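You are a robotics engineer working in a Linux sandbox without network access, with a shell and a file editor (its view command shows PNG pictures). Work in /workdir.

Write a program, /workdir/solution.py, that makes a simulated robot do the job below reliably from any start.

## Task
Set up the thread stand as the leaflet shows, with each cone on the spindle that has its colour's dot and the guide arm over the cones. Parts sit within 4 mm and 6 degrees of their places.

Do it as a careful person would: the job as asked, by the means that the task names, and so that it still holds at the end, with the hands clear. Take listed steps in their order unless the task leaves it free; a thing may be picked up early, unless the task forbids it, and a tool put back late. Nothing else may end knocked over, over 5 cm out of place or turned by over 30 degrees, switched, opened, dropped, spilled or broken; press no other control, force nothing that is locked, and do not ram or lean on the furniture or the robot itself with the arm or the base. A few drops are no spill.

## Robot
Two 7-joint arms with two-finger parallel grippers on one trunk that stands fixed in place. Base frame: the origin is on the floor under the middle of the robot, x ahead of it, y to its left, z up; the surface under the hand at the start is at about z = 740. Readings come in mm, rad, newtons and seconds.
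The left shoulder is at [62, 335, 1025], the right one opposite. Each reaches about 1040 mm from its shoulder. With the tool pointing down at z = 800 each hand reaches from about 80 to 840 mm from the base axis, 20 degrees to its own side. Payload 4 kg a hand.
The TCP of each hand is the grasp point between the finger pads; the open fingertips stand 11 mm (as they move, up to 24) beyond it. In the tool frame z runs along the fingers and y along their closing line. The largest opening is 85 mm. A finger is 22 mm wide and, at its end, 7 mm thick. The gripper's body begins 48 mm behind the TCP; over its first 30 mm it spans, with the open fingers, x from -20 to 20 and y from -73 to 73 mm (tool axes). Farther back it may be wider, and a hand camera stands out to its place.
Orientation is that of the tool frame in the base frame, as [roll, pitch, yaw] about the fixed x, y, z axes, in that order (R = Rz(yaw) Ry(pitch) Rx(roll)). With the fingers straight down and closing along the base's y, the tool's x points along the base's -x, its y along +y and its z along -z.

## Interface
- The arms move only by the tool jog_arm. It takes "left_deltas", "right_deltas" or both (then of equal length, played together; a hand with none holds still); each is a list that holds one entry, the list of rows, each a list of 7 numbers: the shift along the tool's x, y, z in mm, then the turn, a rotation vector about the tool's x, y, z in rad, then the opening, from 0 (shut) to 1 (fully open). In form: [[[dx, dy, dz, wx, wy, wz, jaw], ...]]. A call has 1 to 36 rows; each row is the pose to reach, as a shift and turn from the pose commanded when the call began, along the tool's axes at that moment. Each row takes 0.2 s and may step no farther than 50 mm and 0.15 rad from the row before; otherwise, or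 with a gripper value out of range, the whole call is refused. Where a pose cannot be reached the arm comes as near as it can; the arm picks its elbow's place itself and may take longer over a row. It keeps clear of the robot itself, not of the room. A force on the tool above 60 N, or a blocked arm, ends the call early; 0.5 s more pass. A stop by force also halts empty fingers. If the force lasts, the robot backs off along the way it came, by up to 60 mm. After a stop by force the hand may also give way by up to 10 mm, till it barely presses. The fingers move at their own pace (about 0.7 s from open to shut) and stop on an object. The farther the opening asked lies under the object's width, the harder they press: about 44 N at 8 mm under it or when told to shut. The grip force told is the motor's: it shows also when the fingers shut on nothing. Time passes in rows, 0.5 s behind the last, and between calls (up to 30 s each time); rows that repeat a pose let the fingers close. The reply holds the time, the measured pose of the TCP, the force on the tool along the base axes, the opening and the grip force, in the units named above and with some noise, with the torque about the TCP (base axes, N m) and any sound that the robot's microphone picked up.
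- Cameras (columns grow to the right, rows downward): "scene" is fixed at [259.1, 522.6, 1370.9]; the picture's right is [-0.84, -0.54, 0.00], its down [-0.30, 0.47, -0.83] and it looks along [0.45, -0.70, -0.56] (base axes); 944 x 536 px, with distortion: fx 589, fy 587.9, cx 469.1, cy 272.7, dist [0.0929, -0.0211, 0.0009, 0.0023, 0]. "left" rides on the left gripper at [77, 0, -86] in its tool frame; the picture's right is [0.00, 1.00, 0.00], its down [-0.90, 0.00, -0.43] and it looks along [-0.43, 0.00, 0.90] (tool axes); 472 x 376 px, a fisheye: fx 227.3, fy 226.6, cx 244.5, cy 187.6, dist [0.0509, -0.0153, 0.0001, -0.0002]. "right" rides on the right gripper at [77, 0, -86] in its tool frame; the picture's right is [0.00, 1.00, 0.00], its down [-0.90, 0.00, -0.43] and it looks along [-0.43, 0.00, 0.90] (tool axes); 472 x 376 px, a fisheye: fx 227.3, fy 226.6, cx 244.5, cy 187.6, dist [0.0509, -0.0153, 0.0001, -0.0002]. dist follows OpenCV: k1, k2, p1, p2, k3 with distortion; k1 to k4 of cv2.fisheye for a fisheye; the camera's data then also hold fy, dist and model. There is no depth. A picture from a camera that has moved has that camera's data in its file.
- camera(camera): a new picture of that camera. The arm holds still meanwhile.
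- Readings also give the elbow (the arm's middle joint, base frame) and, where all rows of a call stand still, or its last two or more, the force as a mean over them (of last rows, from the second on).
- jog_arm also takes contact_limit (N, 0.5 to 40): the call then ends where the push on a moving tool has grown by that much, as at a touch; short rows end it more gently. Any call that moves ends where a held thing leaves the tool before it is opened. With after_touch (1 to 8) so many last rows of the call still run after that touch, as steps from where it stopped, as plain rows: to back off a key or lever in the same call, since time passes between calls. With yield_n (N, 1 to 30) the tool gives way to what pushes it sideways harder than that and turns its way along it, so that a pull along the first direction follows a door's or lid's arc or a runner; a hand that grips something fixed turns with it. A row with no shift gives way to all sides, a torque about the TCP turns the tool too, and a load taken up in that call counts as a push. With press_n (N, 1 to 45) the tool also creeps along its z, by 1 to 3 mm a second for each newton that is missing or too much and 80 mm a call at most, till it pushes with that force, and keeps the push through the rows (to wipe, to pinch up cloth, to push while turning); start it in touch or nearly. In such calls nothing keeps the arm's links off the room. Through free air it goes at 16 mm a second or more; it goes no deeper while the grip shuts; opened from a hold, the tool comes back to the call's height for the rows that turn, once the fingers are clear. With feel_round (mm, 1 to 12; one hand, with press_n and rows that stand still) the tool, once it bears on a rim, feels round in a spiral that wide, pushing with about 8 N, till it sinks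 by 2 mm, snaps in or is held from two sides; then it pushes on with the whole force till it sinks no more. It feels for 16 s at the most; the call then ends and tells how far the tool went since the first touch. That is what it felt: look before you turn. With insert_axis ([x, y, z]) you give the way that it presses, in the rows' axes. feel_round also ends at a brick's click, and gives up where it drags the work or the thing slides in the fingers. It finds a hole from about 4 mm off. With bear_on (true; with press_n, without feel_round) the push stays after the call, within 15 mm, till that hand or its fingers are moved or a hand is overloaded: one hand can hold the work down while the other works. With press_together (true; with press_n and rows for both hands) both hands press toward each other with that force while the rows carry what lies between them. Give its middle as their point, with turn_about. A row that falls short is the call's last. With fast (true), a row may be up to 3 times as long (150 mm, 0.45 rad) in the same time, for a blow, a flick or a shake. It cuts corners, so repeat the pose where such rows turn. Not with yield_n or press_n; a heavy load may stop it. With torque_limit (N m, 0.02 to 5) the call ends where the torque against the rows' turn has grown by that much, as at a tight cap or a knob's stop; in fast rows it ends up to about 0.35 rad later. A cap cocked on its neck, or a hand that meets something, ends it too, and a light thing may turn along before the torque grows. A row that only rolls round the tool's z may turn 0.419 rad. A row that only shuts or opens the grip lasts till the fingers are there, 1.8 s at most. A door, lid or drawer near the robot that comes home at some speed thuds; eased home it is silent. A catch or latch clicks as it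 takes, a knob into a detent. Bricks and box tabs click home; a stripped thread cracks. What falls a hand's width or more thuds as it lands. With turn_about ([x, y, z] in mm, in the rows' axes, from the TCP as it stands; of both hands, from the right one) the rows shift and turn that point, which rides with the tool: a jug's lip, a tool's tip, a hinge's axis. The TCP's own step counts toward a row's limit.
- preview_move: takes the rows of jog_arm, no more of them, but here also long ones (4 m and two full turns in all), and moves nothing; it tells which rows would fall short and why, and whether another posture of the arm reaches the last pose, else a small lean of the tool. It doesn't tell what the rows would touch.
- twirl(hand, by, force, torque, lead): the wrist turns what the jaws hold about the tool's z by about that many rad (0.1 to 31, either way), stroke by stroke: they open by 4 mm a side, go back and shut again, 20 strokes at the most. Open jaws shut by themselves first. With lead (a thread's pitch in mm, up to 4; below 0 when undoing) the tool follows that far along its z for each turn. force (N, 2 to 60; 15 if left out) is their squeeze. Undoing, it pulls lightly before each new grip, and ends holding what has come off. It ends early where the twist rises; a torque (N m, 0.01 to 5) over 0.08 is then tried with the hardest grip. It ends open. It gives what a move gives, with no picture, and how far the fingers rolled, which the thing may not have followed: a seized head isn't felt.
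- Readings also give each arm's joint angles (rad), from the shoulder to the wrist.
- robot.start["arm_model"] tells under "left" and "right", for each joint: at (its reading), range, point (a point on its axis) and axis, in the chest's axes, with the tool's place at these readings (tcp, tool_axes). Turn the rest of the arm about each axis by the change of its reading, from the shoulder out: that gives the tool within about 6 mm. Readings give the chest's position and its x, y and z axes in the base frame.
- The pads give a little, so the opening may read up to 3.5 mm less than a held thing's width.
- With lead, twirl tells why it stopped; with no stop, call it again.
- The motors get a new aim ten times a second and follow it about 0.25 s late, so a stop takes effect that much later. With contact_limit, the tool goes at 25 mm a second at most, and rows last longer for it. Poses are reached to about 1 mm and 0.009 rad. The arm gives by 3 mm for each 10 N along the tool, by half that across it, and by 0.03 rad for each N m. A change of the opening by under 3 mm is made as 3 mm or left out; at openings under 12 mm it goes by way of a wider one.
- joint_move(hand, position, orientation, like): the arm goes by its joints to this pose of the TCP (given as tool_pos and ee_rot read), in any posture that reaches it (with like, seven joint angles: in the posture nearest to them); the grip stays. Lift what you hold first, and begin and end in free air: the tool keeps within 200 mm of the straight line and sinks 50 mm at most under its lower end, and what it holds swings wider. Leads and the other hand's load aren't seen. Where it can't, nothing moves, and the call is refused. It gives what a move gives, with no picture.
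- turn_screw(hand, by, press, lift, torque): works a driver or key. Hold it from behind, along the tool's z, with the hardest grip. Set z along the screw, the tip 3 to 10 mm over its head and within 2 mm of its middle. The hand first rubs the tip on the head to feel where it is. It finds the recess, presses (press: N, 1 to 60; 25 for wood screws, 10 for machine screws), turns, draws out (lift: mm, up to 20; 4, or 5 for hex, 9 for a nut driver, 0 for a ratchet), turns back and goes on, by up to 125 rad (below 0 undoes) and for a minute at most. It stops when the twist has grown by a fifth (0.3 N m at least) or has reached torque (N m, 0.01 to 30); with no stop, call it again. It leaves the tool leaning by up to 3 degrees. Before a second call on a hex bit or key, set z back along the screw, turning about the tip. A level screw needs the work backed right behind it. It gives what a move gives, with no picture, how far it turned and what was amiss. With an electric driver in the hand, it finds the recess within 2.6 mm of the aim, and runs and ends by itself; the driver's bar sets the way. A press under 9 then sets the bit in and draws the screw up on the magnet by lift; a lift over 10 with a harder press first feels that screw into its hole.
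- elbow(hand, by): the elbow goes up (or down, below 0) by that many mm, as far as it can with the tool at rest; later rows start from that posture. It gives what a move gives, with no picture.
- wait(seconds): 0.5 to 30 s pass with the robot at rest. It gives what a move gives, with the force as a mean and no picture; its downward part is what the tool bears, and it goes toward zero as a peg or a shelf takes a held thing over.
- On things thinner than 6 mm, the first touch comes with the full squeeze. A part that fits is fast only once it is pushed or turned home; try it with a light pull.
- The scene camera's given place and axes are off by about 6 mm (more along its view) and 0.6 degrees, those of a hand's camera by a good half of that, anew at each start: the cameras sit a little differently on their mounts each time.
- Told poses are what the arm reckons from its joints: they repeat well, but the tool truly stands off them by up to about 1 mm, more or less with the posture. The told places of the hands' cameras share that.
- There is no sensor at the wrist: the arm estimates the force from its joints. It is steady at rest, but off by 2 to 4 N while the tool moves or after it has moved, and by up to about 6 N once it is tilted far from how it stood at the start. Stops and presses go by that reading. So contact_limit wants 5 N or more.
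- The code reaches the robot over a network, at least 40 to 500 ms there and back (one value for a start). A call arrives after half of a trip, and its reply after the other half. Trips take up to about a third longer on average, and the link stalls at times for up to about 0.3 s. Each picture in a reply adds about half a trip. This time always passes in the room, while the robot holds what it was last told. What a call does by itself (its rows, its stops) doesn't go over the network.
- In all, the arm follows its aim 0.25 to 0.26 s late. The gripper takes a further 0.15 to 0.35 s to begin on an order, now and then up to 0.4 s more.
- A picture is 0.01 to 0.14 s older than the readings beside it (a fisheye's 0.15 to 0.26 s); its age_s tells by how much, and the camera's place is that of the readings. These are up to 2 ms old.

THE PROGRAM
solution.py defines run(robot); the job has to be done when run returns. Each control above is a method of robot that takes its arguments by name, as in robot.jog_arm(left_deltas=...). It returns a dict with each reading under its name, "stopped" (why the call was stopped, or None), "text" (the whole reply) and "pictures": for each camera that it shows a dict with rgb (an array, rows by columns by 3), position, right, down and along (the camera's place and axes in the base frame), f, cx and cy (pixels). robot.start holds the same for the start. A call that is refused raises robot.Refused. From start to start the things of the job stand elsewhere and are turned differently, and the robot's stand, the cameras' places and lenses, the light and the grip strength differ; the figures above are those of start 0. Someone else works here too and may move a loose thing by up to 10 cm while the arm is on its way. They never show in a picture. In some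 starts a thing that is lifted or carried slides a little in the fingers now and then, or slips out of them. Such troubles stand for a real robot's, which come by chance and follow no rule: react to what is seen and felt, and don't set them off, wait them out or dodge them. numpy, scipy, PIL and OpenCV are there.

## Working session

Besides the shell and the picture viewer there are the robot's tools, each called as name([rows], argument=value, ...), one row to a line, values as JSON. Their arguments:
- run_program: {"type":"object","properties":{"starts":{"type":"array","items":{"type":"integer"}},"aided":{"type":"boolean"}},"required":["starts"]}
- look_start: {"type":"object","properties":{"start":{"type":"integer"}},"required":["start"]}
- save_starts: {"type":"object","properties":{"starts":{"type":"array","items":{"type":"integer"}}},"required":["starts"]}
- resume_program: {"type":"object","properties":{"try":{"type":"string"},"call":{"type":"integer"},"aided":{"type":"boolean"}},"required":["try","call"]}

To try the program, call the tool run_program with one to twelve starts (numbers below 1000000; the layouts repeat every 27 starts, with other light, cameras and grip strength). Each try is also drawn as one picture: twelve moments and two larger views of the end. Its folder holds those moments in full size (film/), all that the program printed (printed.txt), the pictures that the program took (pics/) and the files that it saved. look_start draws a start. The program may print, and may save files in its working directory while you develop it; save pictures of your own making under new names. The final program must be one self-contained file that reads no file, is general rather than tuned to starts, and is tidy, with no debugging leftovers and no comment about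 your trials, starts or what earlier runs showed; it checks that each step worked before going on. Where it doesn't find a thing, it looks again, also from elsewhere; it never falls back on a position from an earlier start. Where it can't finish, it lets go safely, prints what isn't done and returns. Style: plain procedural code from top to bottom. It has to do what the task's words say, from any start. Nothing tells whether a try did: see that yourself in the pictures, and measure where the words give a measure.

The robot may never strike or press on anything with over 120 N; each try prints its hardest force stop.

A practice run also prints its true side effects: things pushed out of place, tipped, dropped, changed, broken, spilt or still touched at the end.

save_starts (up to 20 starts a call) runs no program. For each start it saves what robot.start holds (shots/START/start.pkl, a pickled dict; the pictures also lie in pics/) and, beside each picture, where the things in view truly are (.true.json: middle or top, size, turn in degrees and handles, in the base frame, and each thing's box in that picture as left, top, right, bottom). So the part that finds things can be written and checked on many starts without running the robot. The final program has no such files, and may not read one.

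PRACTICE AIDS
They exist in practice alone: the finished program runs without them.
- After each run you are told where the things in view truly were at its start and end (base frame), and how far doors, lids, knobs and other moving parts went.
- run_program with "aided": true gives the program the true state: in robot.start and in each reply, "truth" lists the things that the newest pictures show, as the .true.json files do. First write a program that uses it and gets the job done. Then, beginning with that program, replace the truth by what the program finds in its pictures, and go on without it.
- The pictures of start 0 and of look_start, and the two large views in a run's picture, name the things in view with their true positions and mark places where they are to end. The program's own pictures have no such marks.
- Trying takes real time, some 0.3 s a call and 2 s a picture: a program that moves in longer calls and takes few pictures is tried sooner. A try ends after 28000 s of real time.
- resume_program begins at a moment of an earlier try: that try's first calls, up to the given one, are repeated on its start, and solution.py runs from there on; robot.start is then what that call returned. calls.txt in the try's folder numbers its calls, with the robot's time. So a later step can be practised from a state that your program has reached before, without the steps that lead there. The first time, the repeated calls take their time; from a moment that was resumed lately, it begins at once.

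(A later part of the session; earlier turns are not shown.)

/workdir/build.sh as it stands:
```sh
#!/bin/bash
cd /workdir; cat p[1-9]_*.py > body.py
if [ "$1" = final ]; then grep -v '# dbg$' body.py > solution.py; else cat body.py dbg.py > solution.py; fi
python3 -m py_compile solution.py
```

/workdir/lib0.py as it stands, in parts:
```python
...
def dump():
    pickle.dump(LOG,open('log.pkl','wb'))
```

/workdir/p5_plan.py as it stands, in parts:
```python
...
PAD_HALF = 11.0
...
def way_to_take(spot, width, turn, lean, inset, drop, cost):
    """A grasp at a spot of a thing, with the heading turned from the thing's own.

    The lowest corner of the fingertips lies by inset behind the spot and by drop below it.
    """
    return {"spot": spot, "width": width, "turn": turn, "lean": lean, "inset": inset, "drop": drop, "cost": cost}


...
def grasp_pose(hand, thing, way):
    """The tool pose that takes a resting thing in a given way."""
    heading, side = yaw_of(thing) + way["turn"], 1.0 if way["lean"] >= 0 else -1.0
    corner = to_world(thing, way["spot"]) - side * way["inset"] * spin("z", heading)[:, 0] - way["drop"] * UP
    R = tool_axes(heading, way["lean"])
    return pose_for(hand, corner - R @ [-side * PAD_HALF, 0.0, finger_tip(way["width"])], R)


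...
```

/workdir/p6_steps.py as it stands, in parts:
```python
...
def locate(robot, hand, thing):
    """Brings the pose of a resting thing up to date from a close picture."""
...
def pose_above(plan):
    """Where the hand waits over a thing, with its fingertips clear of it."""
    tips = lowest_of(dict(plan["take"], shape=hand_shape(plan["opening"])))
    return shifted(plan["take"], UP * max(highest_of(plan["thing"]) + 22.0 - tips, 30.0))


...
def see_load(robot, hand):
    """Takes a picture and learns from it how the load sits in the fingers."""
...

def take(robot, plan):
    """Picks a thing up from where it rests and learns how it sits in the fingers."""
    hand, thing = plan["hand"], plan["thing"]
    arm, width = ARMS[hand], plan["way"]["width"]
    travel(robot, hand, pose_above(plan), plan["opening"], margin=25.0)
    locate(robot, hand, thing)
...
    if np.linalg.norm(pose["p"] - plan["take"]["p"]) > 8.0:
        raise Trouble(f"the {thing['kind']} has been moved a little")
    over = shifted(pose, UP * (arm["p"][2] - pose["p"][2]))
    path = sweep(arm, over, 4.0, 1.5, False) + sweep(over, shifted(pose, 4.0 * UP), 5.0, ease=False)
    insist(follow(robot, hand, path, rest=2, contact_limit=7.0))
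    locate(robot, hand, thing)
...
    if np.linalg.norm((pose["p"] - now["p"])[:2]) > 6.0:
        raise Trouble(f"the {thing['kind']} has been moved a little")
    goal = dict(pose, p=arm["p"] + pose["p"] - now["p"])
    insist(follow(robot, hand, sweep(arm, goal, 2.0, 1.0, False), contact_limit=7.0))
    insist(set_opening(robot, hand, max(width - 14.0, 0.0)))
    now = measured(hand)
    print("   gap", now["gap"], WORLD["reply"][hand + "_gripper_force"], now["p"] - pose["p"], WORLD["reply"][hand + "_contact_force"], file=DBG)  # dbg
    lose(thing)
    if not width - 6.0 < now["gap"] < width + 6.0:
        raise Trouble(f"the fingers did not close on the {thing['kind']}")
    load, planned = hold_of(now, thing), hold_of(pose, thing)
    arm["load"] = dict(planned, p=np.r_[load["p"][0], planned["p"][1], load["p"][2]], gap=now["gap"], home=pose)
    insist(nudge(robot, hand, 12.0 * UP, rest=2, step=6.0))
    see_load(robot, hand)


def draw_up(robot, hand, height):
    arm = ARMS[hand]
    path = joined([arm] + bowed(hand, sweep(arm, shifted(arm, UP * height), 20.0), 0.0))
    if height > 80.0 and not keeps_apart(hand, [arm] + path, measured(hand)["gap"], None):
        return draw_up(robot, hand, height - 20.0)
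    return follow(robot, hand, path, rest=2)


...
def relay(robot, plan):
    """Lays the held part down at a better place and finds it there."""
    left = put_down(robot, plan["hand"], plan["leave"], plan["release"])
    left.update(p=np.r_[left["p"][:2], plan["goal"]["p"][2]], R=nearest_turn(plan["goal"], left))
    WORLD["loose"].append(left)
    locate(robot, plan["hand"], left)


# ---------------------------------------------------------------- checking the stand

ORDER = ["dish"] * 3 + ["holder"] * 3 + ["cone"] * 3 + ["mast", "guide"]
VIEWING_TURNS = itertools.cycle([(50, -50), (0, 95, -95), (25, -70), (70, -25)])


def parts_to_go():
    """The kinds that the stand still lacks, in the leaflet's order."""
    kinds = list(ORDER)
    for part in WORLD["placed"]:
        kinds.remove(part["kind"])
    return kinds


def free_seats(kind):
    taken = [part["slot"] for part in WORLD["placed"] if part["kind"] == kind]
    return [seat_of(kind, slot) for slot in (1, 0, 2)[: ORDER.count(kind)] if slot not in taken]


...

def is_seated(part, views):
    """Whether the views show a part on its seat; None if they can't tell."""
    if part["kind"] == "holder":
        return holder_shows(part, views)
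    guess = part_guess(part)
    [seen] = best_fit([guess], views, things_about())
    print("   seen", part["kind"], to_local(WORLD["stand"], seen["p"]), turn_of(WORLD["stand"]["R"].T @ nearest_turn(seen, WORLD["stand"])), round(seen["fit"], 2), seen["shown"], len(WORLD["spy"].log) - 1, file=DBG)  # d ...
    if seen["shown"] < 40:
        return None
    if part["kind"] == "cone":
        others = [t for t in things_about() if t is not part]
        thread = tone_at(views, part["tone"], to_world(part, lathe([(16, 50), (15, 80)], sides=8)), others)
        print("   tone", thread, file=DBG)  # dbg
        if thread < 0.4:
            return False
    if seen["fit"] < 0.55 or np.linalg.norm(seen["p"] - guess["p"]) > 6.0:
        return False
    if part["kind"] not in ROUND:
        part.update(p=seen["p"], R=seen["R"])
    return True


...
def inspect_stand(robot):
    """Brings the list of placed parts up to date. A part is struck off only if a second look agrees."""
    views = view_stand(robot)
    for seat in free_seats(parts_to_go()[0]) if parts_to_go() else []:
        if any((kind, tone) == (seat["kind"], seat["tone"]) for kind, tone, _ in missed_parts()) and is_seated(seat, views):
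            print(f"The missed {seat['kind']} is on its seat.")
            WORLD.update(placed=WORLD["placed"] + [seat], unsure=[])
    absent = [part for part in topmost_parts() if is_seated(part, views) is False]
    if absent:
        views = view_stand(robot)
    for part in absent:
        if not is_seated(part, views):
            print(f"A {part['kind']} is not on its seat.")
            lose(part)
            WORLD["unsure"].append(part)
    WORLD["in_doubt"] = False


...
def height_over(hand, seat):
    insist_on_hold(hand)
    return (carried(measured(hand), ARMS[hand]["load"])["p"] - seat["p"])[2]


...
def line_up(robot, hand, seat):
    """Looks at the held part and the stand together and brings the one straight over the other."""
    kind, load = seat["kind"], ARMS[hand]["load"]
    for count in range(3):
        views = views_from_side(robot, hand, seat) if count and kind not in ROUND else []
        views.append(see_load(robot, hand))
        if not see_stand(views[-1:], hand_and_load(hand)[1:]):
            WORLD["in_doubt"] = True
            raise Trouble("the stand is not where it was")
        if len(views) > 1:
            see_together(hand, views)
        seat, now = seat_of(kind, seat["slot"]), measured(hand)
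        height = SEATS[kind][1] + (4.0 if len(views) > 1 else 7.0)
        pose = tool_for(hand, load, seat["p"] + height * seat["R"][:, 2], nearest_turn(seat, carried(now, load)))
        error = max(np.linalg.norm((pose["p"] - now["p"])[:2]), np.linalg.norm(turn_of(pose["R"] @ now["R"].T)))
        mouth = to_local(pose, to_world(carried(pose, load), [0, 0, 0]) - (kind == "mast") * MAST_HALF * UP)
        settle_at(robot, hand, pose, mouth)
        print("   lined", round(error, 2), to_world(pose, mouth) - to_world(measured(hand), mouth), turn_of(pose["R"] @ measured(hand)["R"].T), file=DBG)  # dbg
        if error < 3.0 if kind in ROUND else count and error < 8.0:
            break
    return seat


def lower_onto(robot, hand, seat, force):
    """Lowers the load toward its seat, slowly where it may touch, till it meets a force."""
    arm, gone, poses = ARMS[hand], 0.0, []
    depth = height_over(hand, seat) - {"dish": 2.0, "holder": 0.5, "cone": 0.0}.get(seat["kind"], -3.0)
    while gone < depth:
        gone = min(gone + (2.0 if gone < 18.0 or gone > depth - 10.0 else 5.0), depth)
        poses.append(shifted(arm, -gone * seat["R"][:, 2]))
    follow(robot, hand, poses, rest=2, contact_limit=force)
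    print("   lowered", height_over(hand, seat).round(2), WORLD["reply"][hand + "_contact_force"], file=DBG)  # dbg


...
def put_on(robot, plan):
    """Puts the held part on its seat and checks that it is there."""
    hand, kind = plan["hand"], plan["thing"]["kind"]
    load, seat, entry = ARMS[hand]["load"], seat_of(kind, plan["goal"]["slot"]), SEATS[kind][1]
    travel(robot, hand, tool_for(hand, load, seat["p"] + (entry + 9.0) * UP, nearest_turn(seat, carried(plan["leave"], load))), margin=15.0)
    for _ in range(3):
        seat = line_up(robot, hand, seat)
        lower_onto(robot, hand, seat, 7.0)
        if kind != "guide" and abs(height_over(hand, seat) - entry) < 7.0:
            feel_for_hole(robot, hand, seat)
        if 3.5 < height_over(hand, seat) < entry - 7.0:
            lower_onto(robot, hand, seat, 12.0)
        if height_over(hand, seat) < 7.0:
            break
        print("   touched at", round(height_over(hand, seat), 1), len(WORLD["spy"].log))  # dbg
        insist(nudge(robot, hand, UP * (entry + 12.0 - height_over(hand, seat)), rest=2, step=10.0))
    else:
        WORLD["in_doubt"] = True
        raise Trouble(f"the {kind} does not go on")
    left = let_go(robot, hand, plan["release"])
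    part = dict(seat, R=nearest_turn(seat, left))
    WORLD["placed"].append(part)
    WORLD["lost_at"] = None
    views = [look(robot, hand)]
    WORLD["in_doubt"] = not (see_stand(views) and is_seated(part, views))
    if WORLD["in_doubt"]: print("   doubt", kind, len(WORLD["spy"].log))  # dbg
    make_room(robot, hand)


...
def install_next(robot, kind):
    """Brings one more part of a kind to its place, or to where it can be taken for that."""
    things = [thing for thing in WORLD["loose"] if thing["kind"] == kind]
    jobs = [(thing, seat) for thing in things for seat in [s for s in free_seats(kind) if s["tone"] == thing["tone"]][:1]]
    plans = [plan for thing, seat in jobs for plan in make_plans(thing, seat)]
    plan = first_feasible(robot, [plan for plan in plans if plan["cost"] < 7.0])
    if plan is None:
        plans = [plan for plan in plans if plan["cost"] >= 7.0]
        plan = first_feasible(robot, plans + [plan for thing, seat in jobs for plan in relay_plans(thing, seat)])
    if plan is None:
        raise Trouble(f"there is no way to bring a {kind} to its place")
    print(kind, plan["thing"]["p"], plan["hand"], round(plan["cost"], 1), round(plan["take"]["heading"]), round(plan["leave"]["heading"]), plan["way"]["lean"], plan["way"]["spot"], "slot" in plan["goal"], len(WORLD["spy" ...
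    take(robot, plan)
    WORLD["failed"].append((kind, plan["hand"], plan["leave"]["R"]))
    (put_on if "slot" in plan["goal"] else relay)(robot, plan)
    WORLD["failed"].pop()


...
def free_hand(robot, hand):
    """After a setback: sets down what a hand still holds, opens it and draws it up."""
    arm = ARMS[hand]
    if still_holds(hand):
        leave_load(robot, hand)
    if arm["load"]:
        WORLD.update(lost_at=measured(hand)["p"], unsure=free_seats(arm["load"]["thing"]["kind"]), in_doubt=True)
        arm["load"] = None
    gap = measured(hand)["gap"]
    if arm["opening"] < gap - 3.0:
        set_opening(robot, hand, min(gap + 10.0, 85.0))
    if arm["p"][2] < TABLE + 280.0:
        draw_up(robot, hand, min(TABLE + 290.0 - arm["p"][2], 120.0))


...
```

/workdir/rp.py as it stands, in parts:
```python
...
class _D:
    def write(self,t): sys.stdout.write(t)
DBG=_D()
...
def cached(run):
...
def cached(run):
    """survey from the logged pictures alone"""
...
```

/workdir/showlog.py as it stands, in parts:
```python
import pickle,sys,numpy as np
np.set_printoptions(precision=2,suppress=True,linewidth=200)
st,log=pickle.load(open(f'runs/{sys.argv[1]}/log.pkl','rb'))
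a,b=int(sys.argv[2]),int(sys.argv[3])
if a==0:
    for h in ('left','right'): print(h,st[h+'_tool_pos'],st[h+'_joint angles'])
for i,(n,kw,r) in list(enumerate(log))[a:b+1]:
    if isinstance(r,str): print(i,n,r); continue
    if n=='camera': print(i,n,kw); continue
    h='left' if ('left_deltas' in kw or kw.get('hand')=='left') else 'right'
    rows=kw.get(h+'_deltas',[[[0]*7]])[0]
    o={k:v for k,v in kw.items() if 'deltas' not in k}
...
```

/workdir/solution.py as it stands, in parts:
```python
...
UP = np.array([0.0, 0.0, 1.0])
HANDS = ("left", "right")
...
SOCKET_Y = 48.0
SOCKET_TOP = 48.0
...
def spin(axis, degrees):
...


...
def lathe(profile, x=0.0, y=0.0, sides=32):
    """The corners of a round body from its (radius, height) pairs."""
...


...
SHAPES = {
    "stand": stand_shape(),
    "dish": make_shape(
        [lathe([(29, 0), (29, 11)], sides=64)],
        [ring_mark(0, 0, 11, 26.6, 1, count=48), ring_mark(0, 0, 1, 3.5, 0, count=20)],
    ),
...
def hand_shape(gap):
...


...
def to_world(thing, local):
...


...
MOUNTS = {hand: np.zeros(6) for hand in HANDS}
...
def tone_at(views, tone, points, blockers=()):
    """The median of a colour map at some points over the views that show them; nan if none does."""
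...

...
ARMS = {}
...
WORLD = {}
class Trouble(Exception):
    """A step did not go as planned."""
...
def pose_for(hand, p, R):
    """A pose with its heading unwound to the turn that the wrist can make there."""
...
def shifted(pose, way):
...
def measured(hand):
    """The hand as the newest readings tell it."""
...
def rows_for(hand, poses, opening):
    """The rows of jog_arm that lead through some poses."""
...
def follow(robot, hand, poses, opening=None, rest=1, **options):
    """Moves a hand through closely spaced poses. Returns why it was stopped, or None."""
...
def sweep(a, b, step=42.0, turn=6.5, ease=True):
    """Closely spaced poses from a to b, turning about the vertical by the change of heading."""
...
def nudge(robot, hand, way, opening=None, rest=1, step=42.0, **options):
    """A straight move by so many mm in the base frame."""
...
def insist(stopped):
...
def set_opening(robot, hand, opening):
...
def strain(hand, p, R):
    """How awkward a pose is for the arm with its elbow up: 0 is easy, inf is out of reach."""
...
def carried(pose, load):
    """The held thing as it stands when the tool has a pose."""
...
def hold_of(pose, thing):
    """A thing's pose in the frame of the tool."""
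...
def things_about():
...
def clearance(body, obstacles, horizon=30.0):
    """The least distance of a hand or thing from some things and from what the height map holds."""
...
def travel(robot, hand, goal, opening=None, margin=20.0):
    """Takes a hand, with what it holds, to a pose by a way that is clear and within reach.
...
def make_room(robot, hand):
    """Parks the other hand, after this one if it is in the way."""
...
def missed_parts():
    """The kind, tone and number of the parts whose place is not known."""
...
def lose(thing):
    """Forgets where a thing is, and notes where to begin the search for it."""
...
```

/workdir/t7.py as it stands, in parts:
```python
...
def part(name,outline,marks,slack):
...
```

```bash
cd /workdir && python3 - <<'E'
def sub(f,a,b,n=1):
    s=open(f).read(); assert s.count(a)==n,(f,a,s.count(a)); open(f,'w').write(s.replace(a,b))
def cut(f,a,b,new):
    s=open(f).read(); i=s.index(a); j=s.index(b,i); open(f,'w').write(s[:i]+new+s[j:])
f='p5_plan.py'
s=open(f).read().rstrip('\n')+'''


def drag_plans(thing):
    """Ways to draw the lying mast clear of its neighbours, with the shut fingers on top of it."""
    obstacles, plans = [t for t in things_about() if t is not thing], []
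    shifts = [spin("z", heading) @ [55.0, 0.0, 0.0] for heading in range(0, 360, 15)]
    shift = max(shifts, key=lambda s: sum(clearance(dict(thing, p=thing["p"] + k * s), obstacles, 90.0) for k in (0.3, 0.6, 1.0)))
    for hand, place, turn, lean in itertools.product(HANDS, (0.0, -35.0, 35.0), range(0, 360, 30), (-20, -10, 0, 10, 20)):
        way = way_to_take([0.0, 0.0, place], 0.0, turn, lean, 0.0 if lean else PAD_HALF, -6.0, abs(lean) / 15 + abs(place) / 20)
        pose = grasp_pose(hand, thing, way)
        cost = way["cost"] + max(strain(hand, pose["p"] + s, pose["R"]) for s in (0.0, shift))
        if cost < 8:
            room = min(clearance(dict(shifted(pose, s), shape=hand_shape(0.0)), obstacles, 14.0) for s in (0.0, shift, 30.0 * UP))
            if room > 2.5:
                cost += ((14.0 - room) / 6) ** 2
                plans.append({"cost": cost, "hand": hand, "way": way, "take": pose, "thing": thing, "opening": 0.0, "shift": shift})
    return plans


'''
open(f,'w').write(s)
f='p6_steps.py'
cut(f,'def take(','def draw_up(','''def come_down(robot, plan, short):
    """Goes over a thing, looks at it, and lowers the hand to some mm short of where it takes it."""
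    hand, thing, arm = plan["hand"], plan["thing"], ARMS[plan["hand"]]
    travel(robot, hand, pose_above(plan), plan["opening"], margin=25.0)
    locate(robot, hand, thing)
    pose = grasp_pose(hand, thing, plan["way"])
    if np.linalg.norm(pose["p"] - plan["take"]["p"]) > 8.0:
        raise Trouble(f"the {thing['kind']} has been moved a little")
    over = shifted(pose, UP * (arm["p"][2] - pose["p"][2]))
    path = sweep(arm, over, 4.0, 1.5, False) + sweep(over, shifted(pose, short * UP), 5.0, ease=False)
    insist(follow(robot, hand, path, rest=2, contact_limit=7.0))


def take(robot, plan):
    """Picks a thing up from where it rests and learns how it sits in the fingers."""
    hand, thing = plan["hand"], plan["thing"]
    arm, width = ARMS[hand], plan["way"]["width"]
    come_down(robot, plan, 4.0)
    locate(robot, hand, thing)
    pose, now = grasp_pose(hand, thing, plan["way"]), measured(hand)
    if np.linalg.norm((pose["p"] - now["p"])[:2]) > 6.0:
        raise Trouble(f"the {thing['kind']} has been moved a little")
    goal = dict(pose, p=arm["p"] + pose["p"] - now["p"])
    insist(follow(robot, hand, sweep(arm, goal, 2.0, 1.0, False), contact_limit=7.0))
    insist(set_opening(robot, hand, max(width - 14.0, 0.0)))
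    now = measured(hand)
    print("   gap", now["gap"], WORLD["reply"][hand + "_gripper_force"], now["p"] - pose["p"], WORLD["reply"][hand + "_contact_force"], file=DBG)  # dbg
    lose(thing)
    if not width - 6.0 < now["gap"] < width + 6.0:
        raise Trouble(f"the fingers did not close on the {thing['kind']}")
    load, planned = hold_of(now, thing), hold_of(pose, thing)
    arm["load"] = dict(planned, p=np.r_[load["p"][0], planned["p"][1], load["p"][2]], gap=now["gap"], home=pose)
    insist(nudge(robot, hand, 12.0 * UP, rest=2, step=6.0))
    see_load(robot, hand)


''')
sub(f,'''    locate(robot, plan["hand"], left)

''','''    locate(robot, plan["hand"], left)


def drag(robot, plan):
    """Presses the shut fingers on a thing and draws it over the table."""
    hand = plan["hand"]
    come_down(robot, plan, 3.0)
    down = (ARMS[hand]["R"].T @ -UP).tolist()
    nudge(robot, hand, -6.0 * UP, step=1.5, contact_limit=6.0)
    follow(robot, hand, [shifted(ARMS[hand], 0.0)] * 3 + sweep(ARMS[hand], shifted(ARMS[hand], plan["shift"]), 4.0), press_n=8.0, insert_axis=down)
    lose(plan["thing"])
    draw_up(robot, hand, 60.0)

''')
sub(f,'''    if seen["fit"] < 0.55 or''','''    if part["kind"] == "mast" and socket_is_dark(views):
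        return False
    if seen["fit"] < 0.55 or''')
sub(f,'''def is_seated(''','''def socket_is_dark(views):
    """Whether the views look into the empty socket."""
    blockers = [part for part in WORLD["placed"] if part["kind"] != "mast"]
    spots = [to_world(WORLD["stand"], lathe([(radius, SOCKET_TOP)], 0.0, SOCKET_Y, 8)) for radius in (3.0, 10.5)]
    hole, rim = (tone_at(views, "light", points, blockers) for points in spots)
    return hole < 0.52 * rim


def is_seated(''')
cut(f,'    for seat in free_seats(parts_to_go()[0])','    absent = ','''    for seat in WORLD["unsure"]:
        if any((kind, tone) == (seat["kind"], seat["tone"]) for kind, tone, _ in missed_parts()) and is_seated(seat, views):
            print(f"The missed {seat['kind']} is on its seat.")
            WORLD.update(placed=WORLD["placed"] + [seat], unsure=[])
''')
sub(f,'''        WORLD.update(lost_at=measured(hand)["p"], unsure=free_seats(arm["load"]["thing"]["kind"]), in_doubt=True)
''','''        gone = carried(measured(hand), arm["load"])
        under = [seat for seat in free_seats(gone["kind"]) if np.linalg.norm((seat["p"] - gone["p"])[:2]) < 45.0]
        WORLD.update(lost_at=gone["p"], unsure=under, in_doubt=bool(under))
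''')
sub(f,'''        WORLD["in_doubt"] = True
        raise Trouble(f"no {kind} is to be seen")''','''        WORLD.update(unsure=free_seats(kind), in_doubt=True)
        raise Trouble(f"no {kind} is to be seen")''')
sub(f,'''"cone": 0.0}.get(seat["kind"], -3.0)''','''"cone": 0.0, "mast": -3.0, "guide": -7.0}[seat["kind"]]''')
sub(f,'''        if height_over(hand, seat) < 7.0:
            break
''','''        if kind == "guide" and height_over(hand, seat) < -5.0:
            WORLD["in_doubt"] = True
            raise Trouble("the guide finds no mast to rest on")
        if height_over(hand, seat) < 7.0:
            break
''')
cut(f,'    if plan is None:\n        raise Trouble(f"there is no way','    print(kind, plan["thing"]["p"]','''    if plan is None and kind == "mast":
        for plan in sorted(drag_plans(things[0]), key=lambda plan: plan["cost"])[:1]:
            make_room(robot, plan["hand"])
            drag(robot, plan)
            raise Trouble("the mast had to be drawn clear first")
    if plan is None:
        raise Trouble(f"there is no way to bring a {kind} to its place")
''')
E
cat >> dbg.py <<'E'
    
E
cat > mkstate.py <<'E'
# mkstate.py RUN nplaced : world state for a resumed test
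exec(open('/workdir/rp.py').read())
import re
run,n=sys.argv[1],int(sys.argv[2]); cached(run)
det=[l for l in open(f'runs/{run}/detail.txt') if re.match(r'(dish|holder|cone|mast|guide) \[',l)]
for kind in ORDER[:n]:
    seat=free_seats(kind)[0]
    if len(sys.argv)>3 and kind=='cone': seat=[s for s in free_seats(kind) if s['tone']==sys.argv[3].split(',')[sum(t['kind']=='cone' for t in WORLD['placed'])]][0]
    taken=[np.array(l.split('[')[1].split(']')[0].split(),float) for l in det if l.startswith(kind)]
    c=[t for t in WORLD['loose'] if (t['kind'],t['tone'])==(kind,seat['tone'])]
    lose(min(c,key=lambda t:min(np.linalg.norm(t['p']-q) for q in taken))); WORLD['placed'].append(seat)
lose([t for t in WORLD['loose'] if t['kind']==ORDER[n]][0])
pickle.dump(({k:v for k,v in WORLD.items() if k not in('spy','reply')},MOUNTS),open('/workdir/state.pkl','wb'))
print([(t['kind'],t['p']) for t in WORLD['loose']],missed_parts())
E
python3 mkstate.py 012_start47 9
cat > dbg_resume.py <<'E'
_wake=wake_up
def wake_up(robot):
    st=dict(robot.start); old,_=pickle.load(open('/workdir/runs/%s/log.pkl'%RESUMED,'rb'))
    for k in ('pictures','arm_model'): st[k]=old[k]
    robot.start=st
    _wake(robot)
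    W,M=pickle.load(open('/workdir/state.pkl','rb')); WORLD.update(W); MOUNTS.update(M)
    for t in things_about(): t['shape']=SHAPES[t['kind']]
    for h in HANDS: ARMS[h]['heading']=pose_for(h,ARMS[h]['p'],ARMS[h]['R'])['heading']; ARMS[h]['opening']=measured(h)['gap']
E
./build.sh; (echo; echo "RESUMED='012_start47'"; cat dbg_resume.py) >> solution.py; sed -n '298,304p' runs/012_start47/calls.txt | cut -c1-120; python3 showlog.py 012_start47 297 303 | cut -c1-150
```

```text
[('guide', array([ 764.77, -297.5 ,  739.25]))] [('mast', 'plain', 1)]
298 536.2 s preview_move
299 541.3 s jog_arm
300 543.5 s jog_arm
301 543.7 s camera
302 549.0 s jog_arm
303 555.0 s preview_move
304 560.4 s jog_arm
297 preview_move right every row is in reach
298 jog_arm right 22 [-67.54 -24.96 -11.91   0.35  -0.    -1.99   1.  ] {} | t 541.3 [596.   22.3 939.9] F [-1.4  0.6  0.6] gap 85.3 None 
299 jog_arm right 8 [ 10.74 -10.57   1.89   0.07   0.    -0.41   1.  ] {} | t 543.5 [588.3  35.2 939.7] F [ 0.5  0.6 -1.6] gap 85.3 None 
300 camera {'camera': 'right'}
301 jog_arm right 9 [ 15.63  -0.   -88.63   0.     0.     0.     1.  ] {} | t 549.0 [ 588.    34.9 1029.7] F [-2.9  1.7 -0.6] gap 85.3 None 
302 preview_move right every row is in reach
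303 jog_arm right 24 [-444.08 -225.94  -78.3    -0.15   -0.13    1.75    1.  ] {} | t 560.4 [ 449.7 -449.8 1029.4] F [-1.3  1.5 -1.5] gap 85.3 None 
```

resume_program(try="012_start47", call=302)

```text
start 47: the program ran to its end; ended at 848 s after 145 calls; force stops 0; side effects: none; picture: runs/013_start47/film.png
truly, at the start (base frame, mm): stand base middle [596.0, -10.0, 784.0], turned -90.0 degrees; cone dish middle [432.0, 237.0, 745.0], turned 161.0 degrees; cone holder middle [689.0, 357.0, 761.0], turned -143.0 degrees; cone dish middle [384.0, -28.0, 745.0], turned 158.0 degrees; cone holder middle [734.0, -1.0, 761.0], turned 176.0 degrees; cone dish middle [665.0, 252.0, 745.0], turned 5.0 degrees; cone holder middle [453.0, 340.0, 761.0], turned 47.0 degrees; overlock cone middle [511.0, -254.0, 795.0], turned 179.0 degrees; overlock cone middle [723.0, 89.0, 795.0], turned -87.0 degrees; overlock cone middle [611.0, -284.0, 795.0], turned 135.0 degrees; square mast middle [493.0, 80.0, 746.0], turned 142.0 degrees; guide arm middle [780.0, -272.0, 753.0], turned 147.0 degrees; roll spindle middle [530.0, 450.0, 767.0], turned 90.0 degrees; roll spindle middle [610.0, 450.0, 767.0], turned 90.0 degrees
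truly, at the end (base frame, mm): stand base middle [596.0, -10.0, 784.0], turned -90.0 degrees; cone dish middle [582.0, -95.0, 763.0], turned -166.0 degrees; cone dish middle [581.0, 76.0, 763.0], turned 163.0 degrees; cone dish middle [582.0, -10.0, 763.0], turned -5.0 degrees; overlock cone middle [581.0, 75.0, 817.0], turned -176.0 degrees; overlock cone middle [582.0, -9.0, 817.0], turned -87.0 degrees; overlock cone middle [582.0, -94.0, 817.0], turned 137.0 degrees; square mast middle [642.0, -9.0, 858.0], turned 90.0 degrees; guide arm middle [610.0, -9.0, 948.0], turned -90.0 degrees; roll spindle middle [530.0, 450.0, 767.0], turned 90.0 degrees; roll spindle middle [610.0, 450.0, 767.0], turned 90.0 degrees; spindle block middle [610.0, 450.0, 749.0], turned -90.0 degrees; guide bar middle [487.0, 650.0, 746.0], turned -90.0 degrees; roll spindle middle [690.0, 450.0, 767.0], turned 90.0 degrees; dispenser base middle [588.0, 650.0, 771.0], turned -90.0 degrees; folded teal t-shirt middle [436.0, -714.0, 770.0], turned -89.0 degrees
   found [('mast', 507.0, -18.0, 746.0, 0.0, 0.7)] [] 52
Setback: the mast had to be drawn clear first
   at 61 placed 9
   found [('mast', 453.0, -19.0, 746.0, -0.0, 0.83)] [] 73
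The stand is set up.
```

```bash
cd /workdir && cat > dbg_drop.py <<'E'
# practice only: open the fingers in mid carry, to try the recovery
import random
_rng=random.Random(); _travel=travel; _follow=follow; _armed=[False]; _count={}
def travel(robot,hand,goal,opening=None,margin=20.0):
    load=ARMS[hand]['load']
    if load and sys._getframe(1).f_code.co_name=='put_on':
        k=len(WORLD['placed']); _count[k]=_count.get(k,0)+1
        _armed[0]=_count[k]<=2 and _rng.random()<DROP[load['thing']['kind']]*(1 if _count[k]==1 else 0.3)
    try: return _travel(robot,hand,goal,opening,margin)
    finally: _armed[0]=False
def follow(robot,hand,poses,opening=None,rest=1,**options):
    if not _armed[0]: return _follow(robot,hand,poses,opening,rest,**options)
    _armed[0]=False; arm=ARMS[hand]; k=min(_rng.randint(3,ROWS),len(poses)-5); batch=poses[:k+4]
    rows=rows_for(hand,batch,arm['opening'])
    for r in rows[k:]: r[6]=min((arm['load']['gap']+20)/85,1)
    WORLD['reply']=robot.jog_arm(**{hand+'_deltas':[rows]}); arm.update({x:batch[-1][x] for x in ('p','R','heading')})
    set_opening(robot,hand,arm['opening']); print('DROP',arm['load']['thing']['kind'],len(WORLD['spy'].log),k,arm['p'],file=DBG)
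    return 'drop'
import sys
_print=print
def print(*a,**k):
    _print(*a,**dict(k,file=DBG))
    if 'file' not in k and str(a[0]).startswith(('Not done','The stand is')): _print(*a)
E
./build.sh; (echo; echo "DROP=dict(dish=.45,holder=.55,cone=.55,mast=.9,guide=.9); ROWS=9"; cat dbg_drop.py) >> solution.py; python3 -m py_compile solution.py
```

```text
(no output)
```

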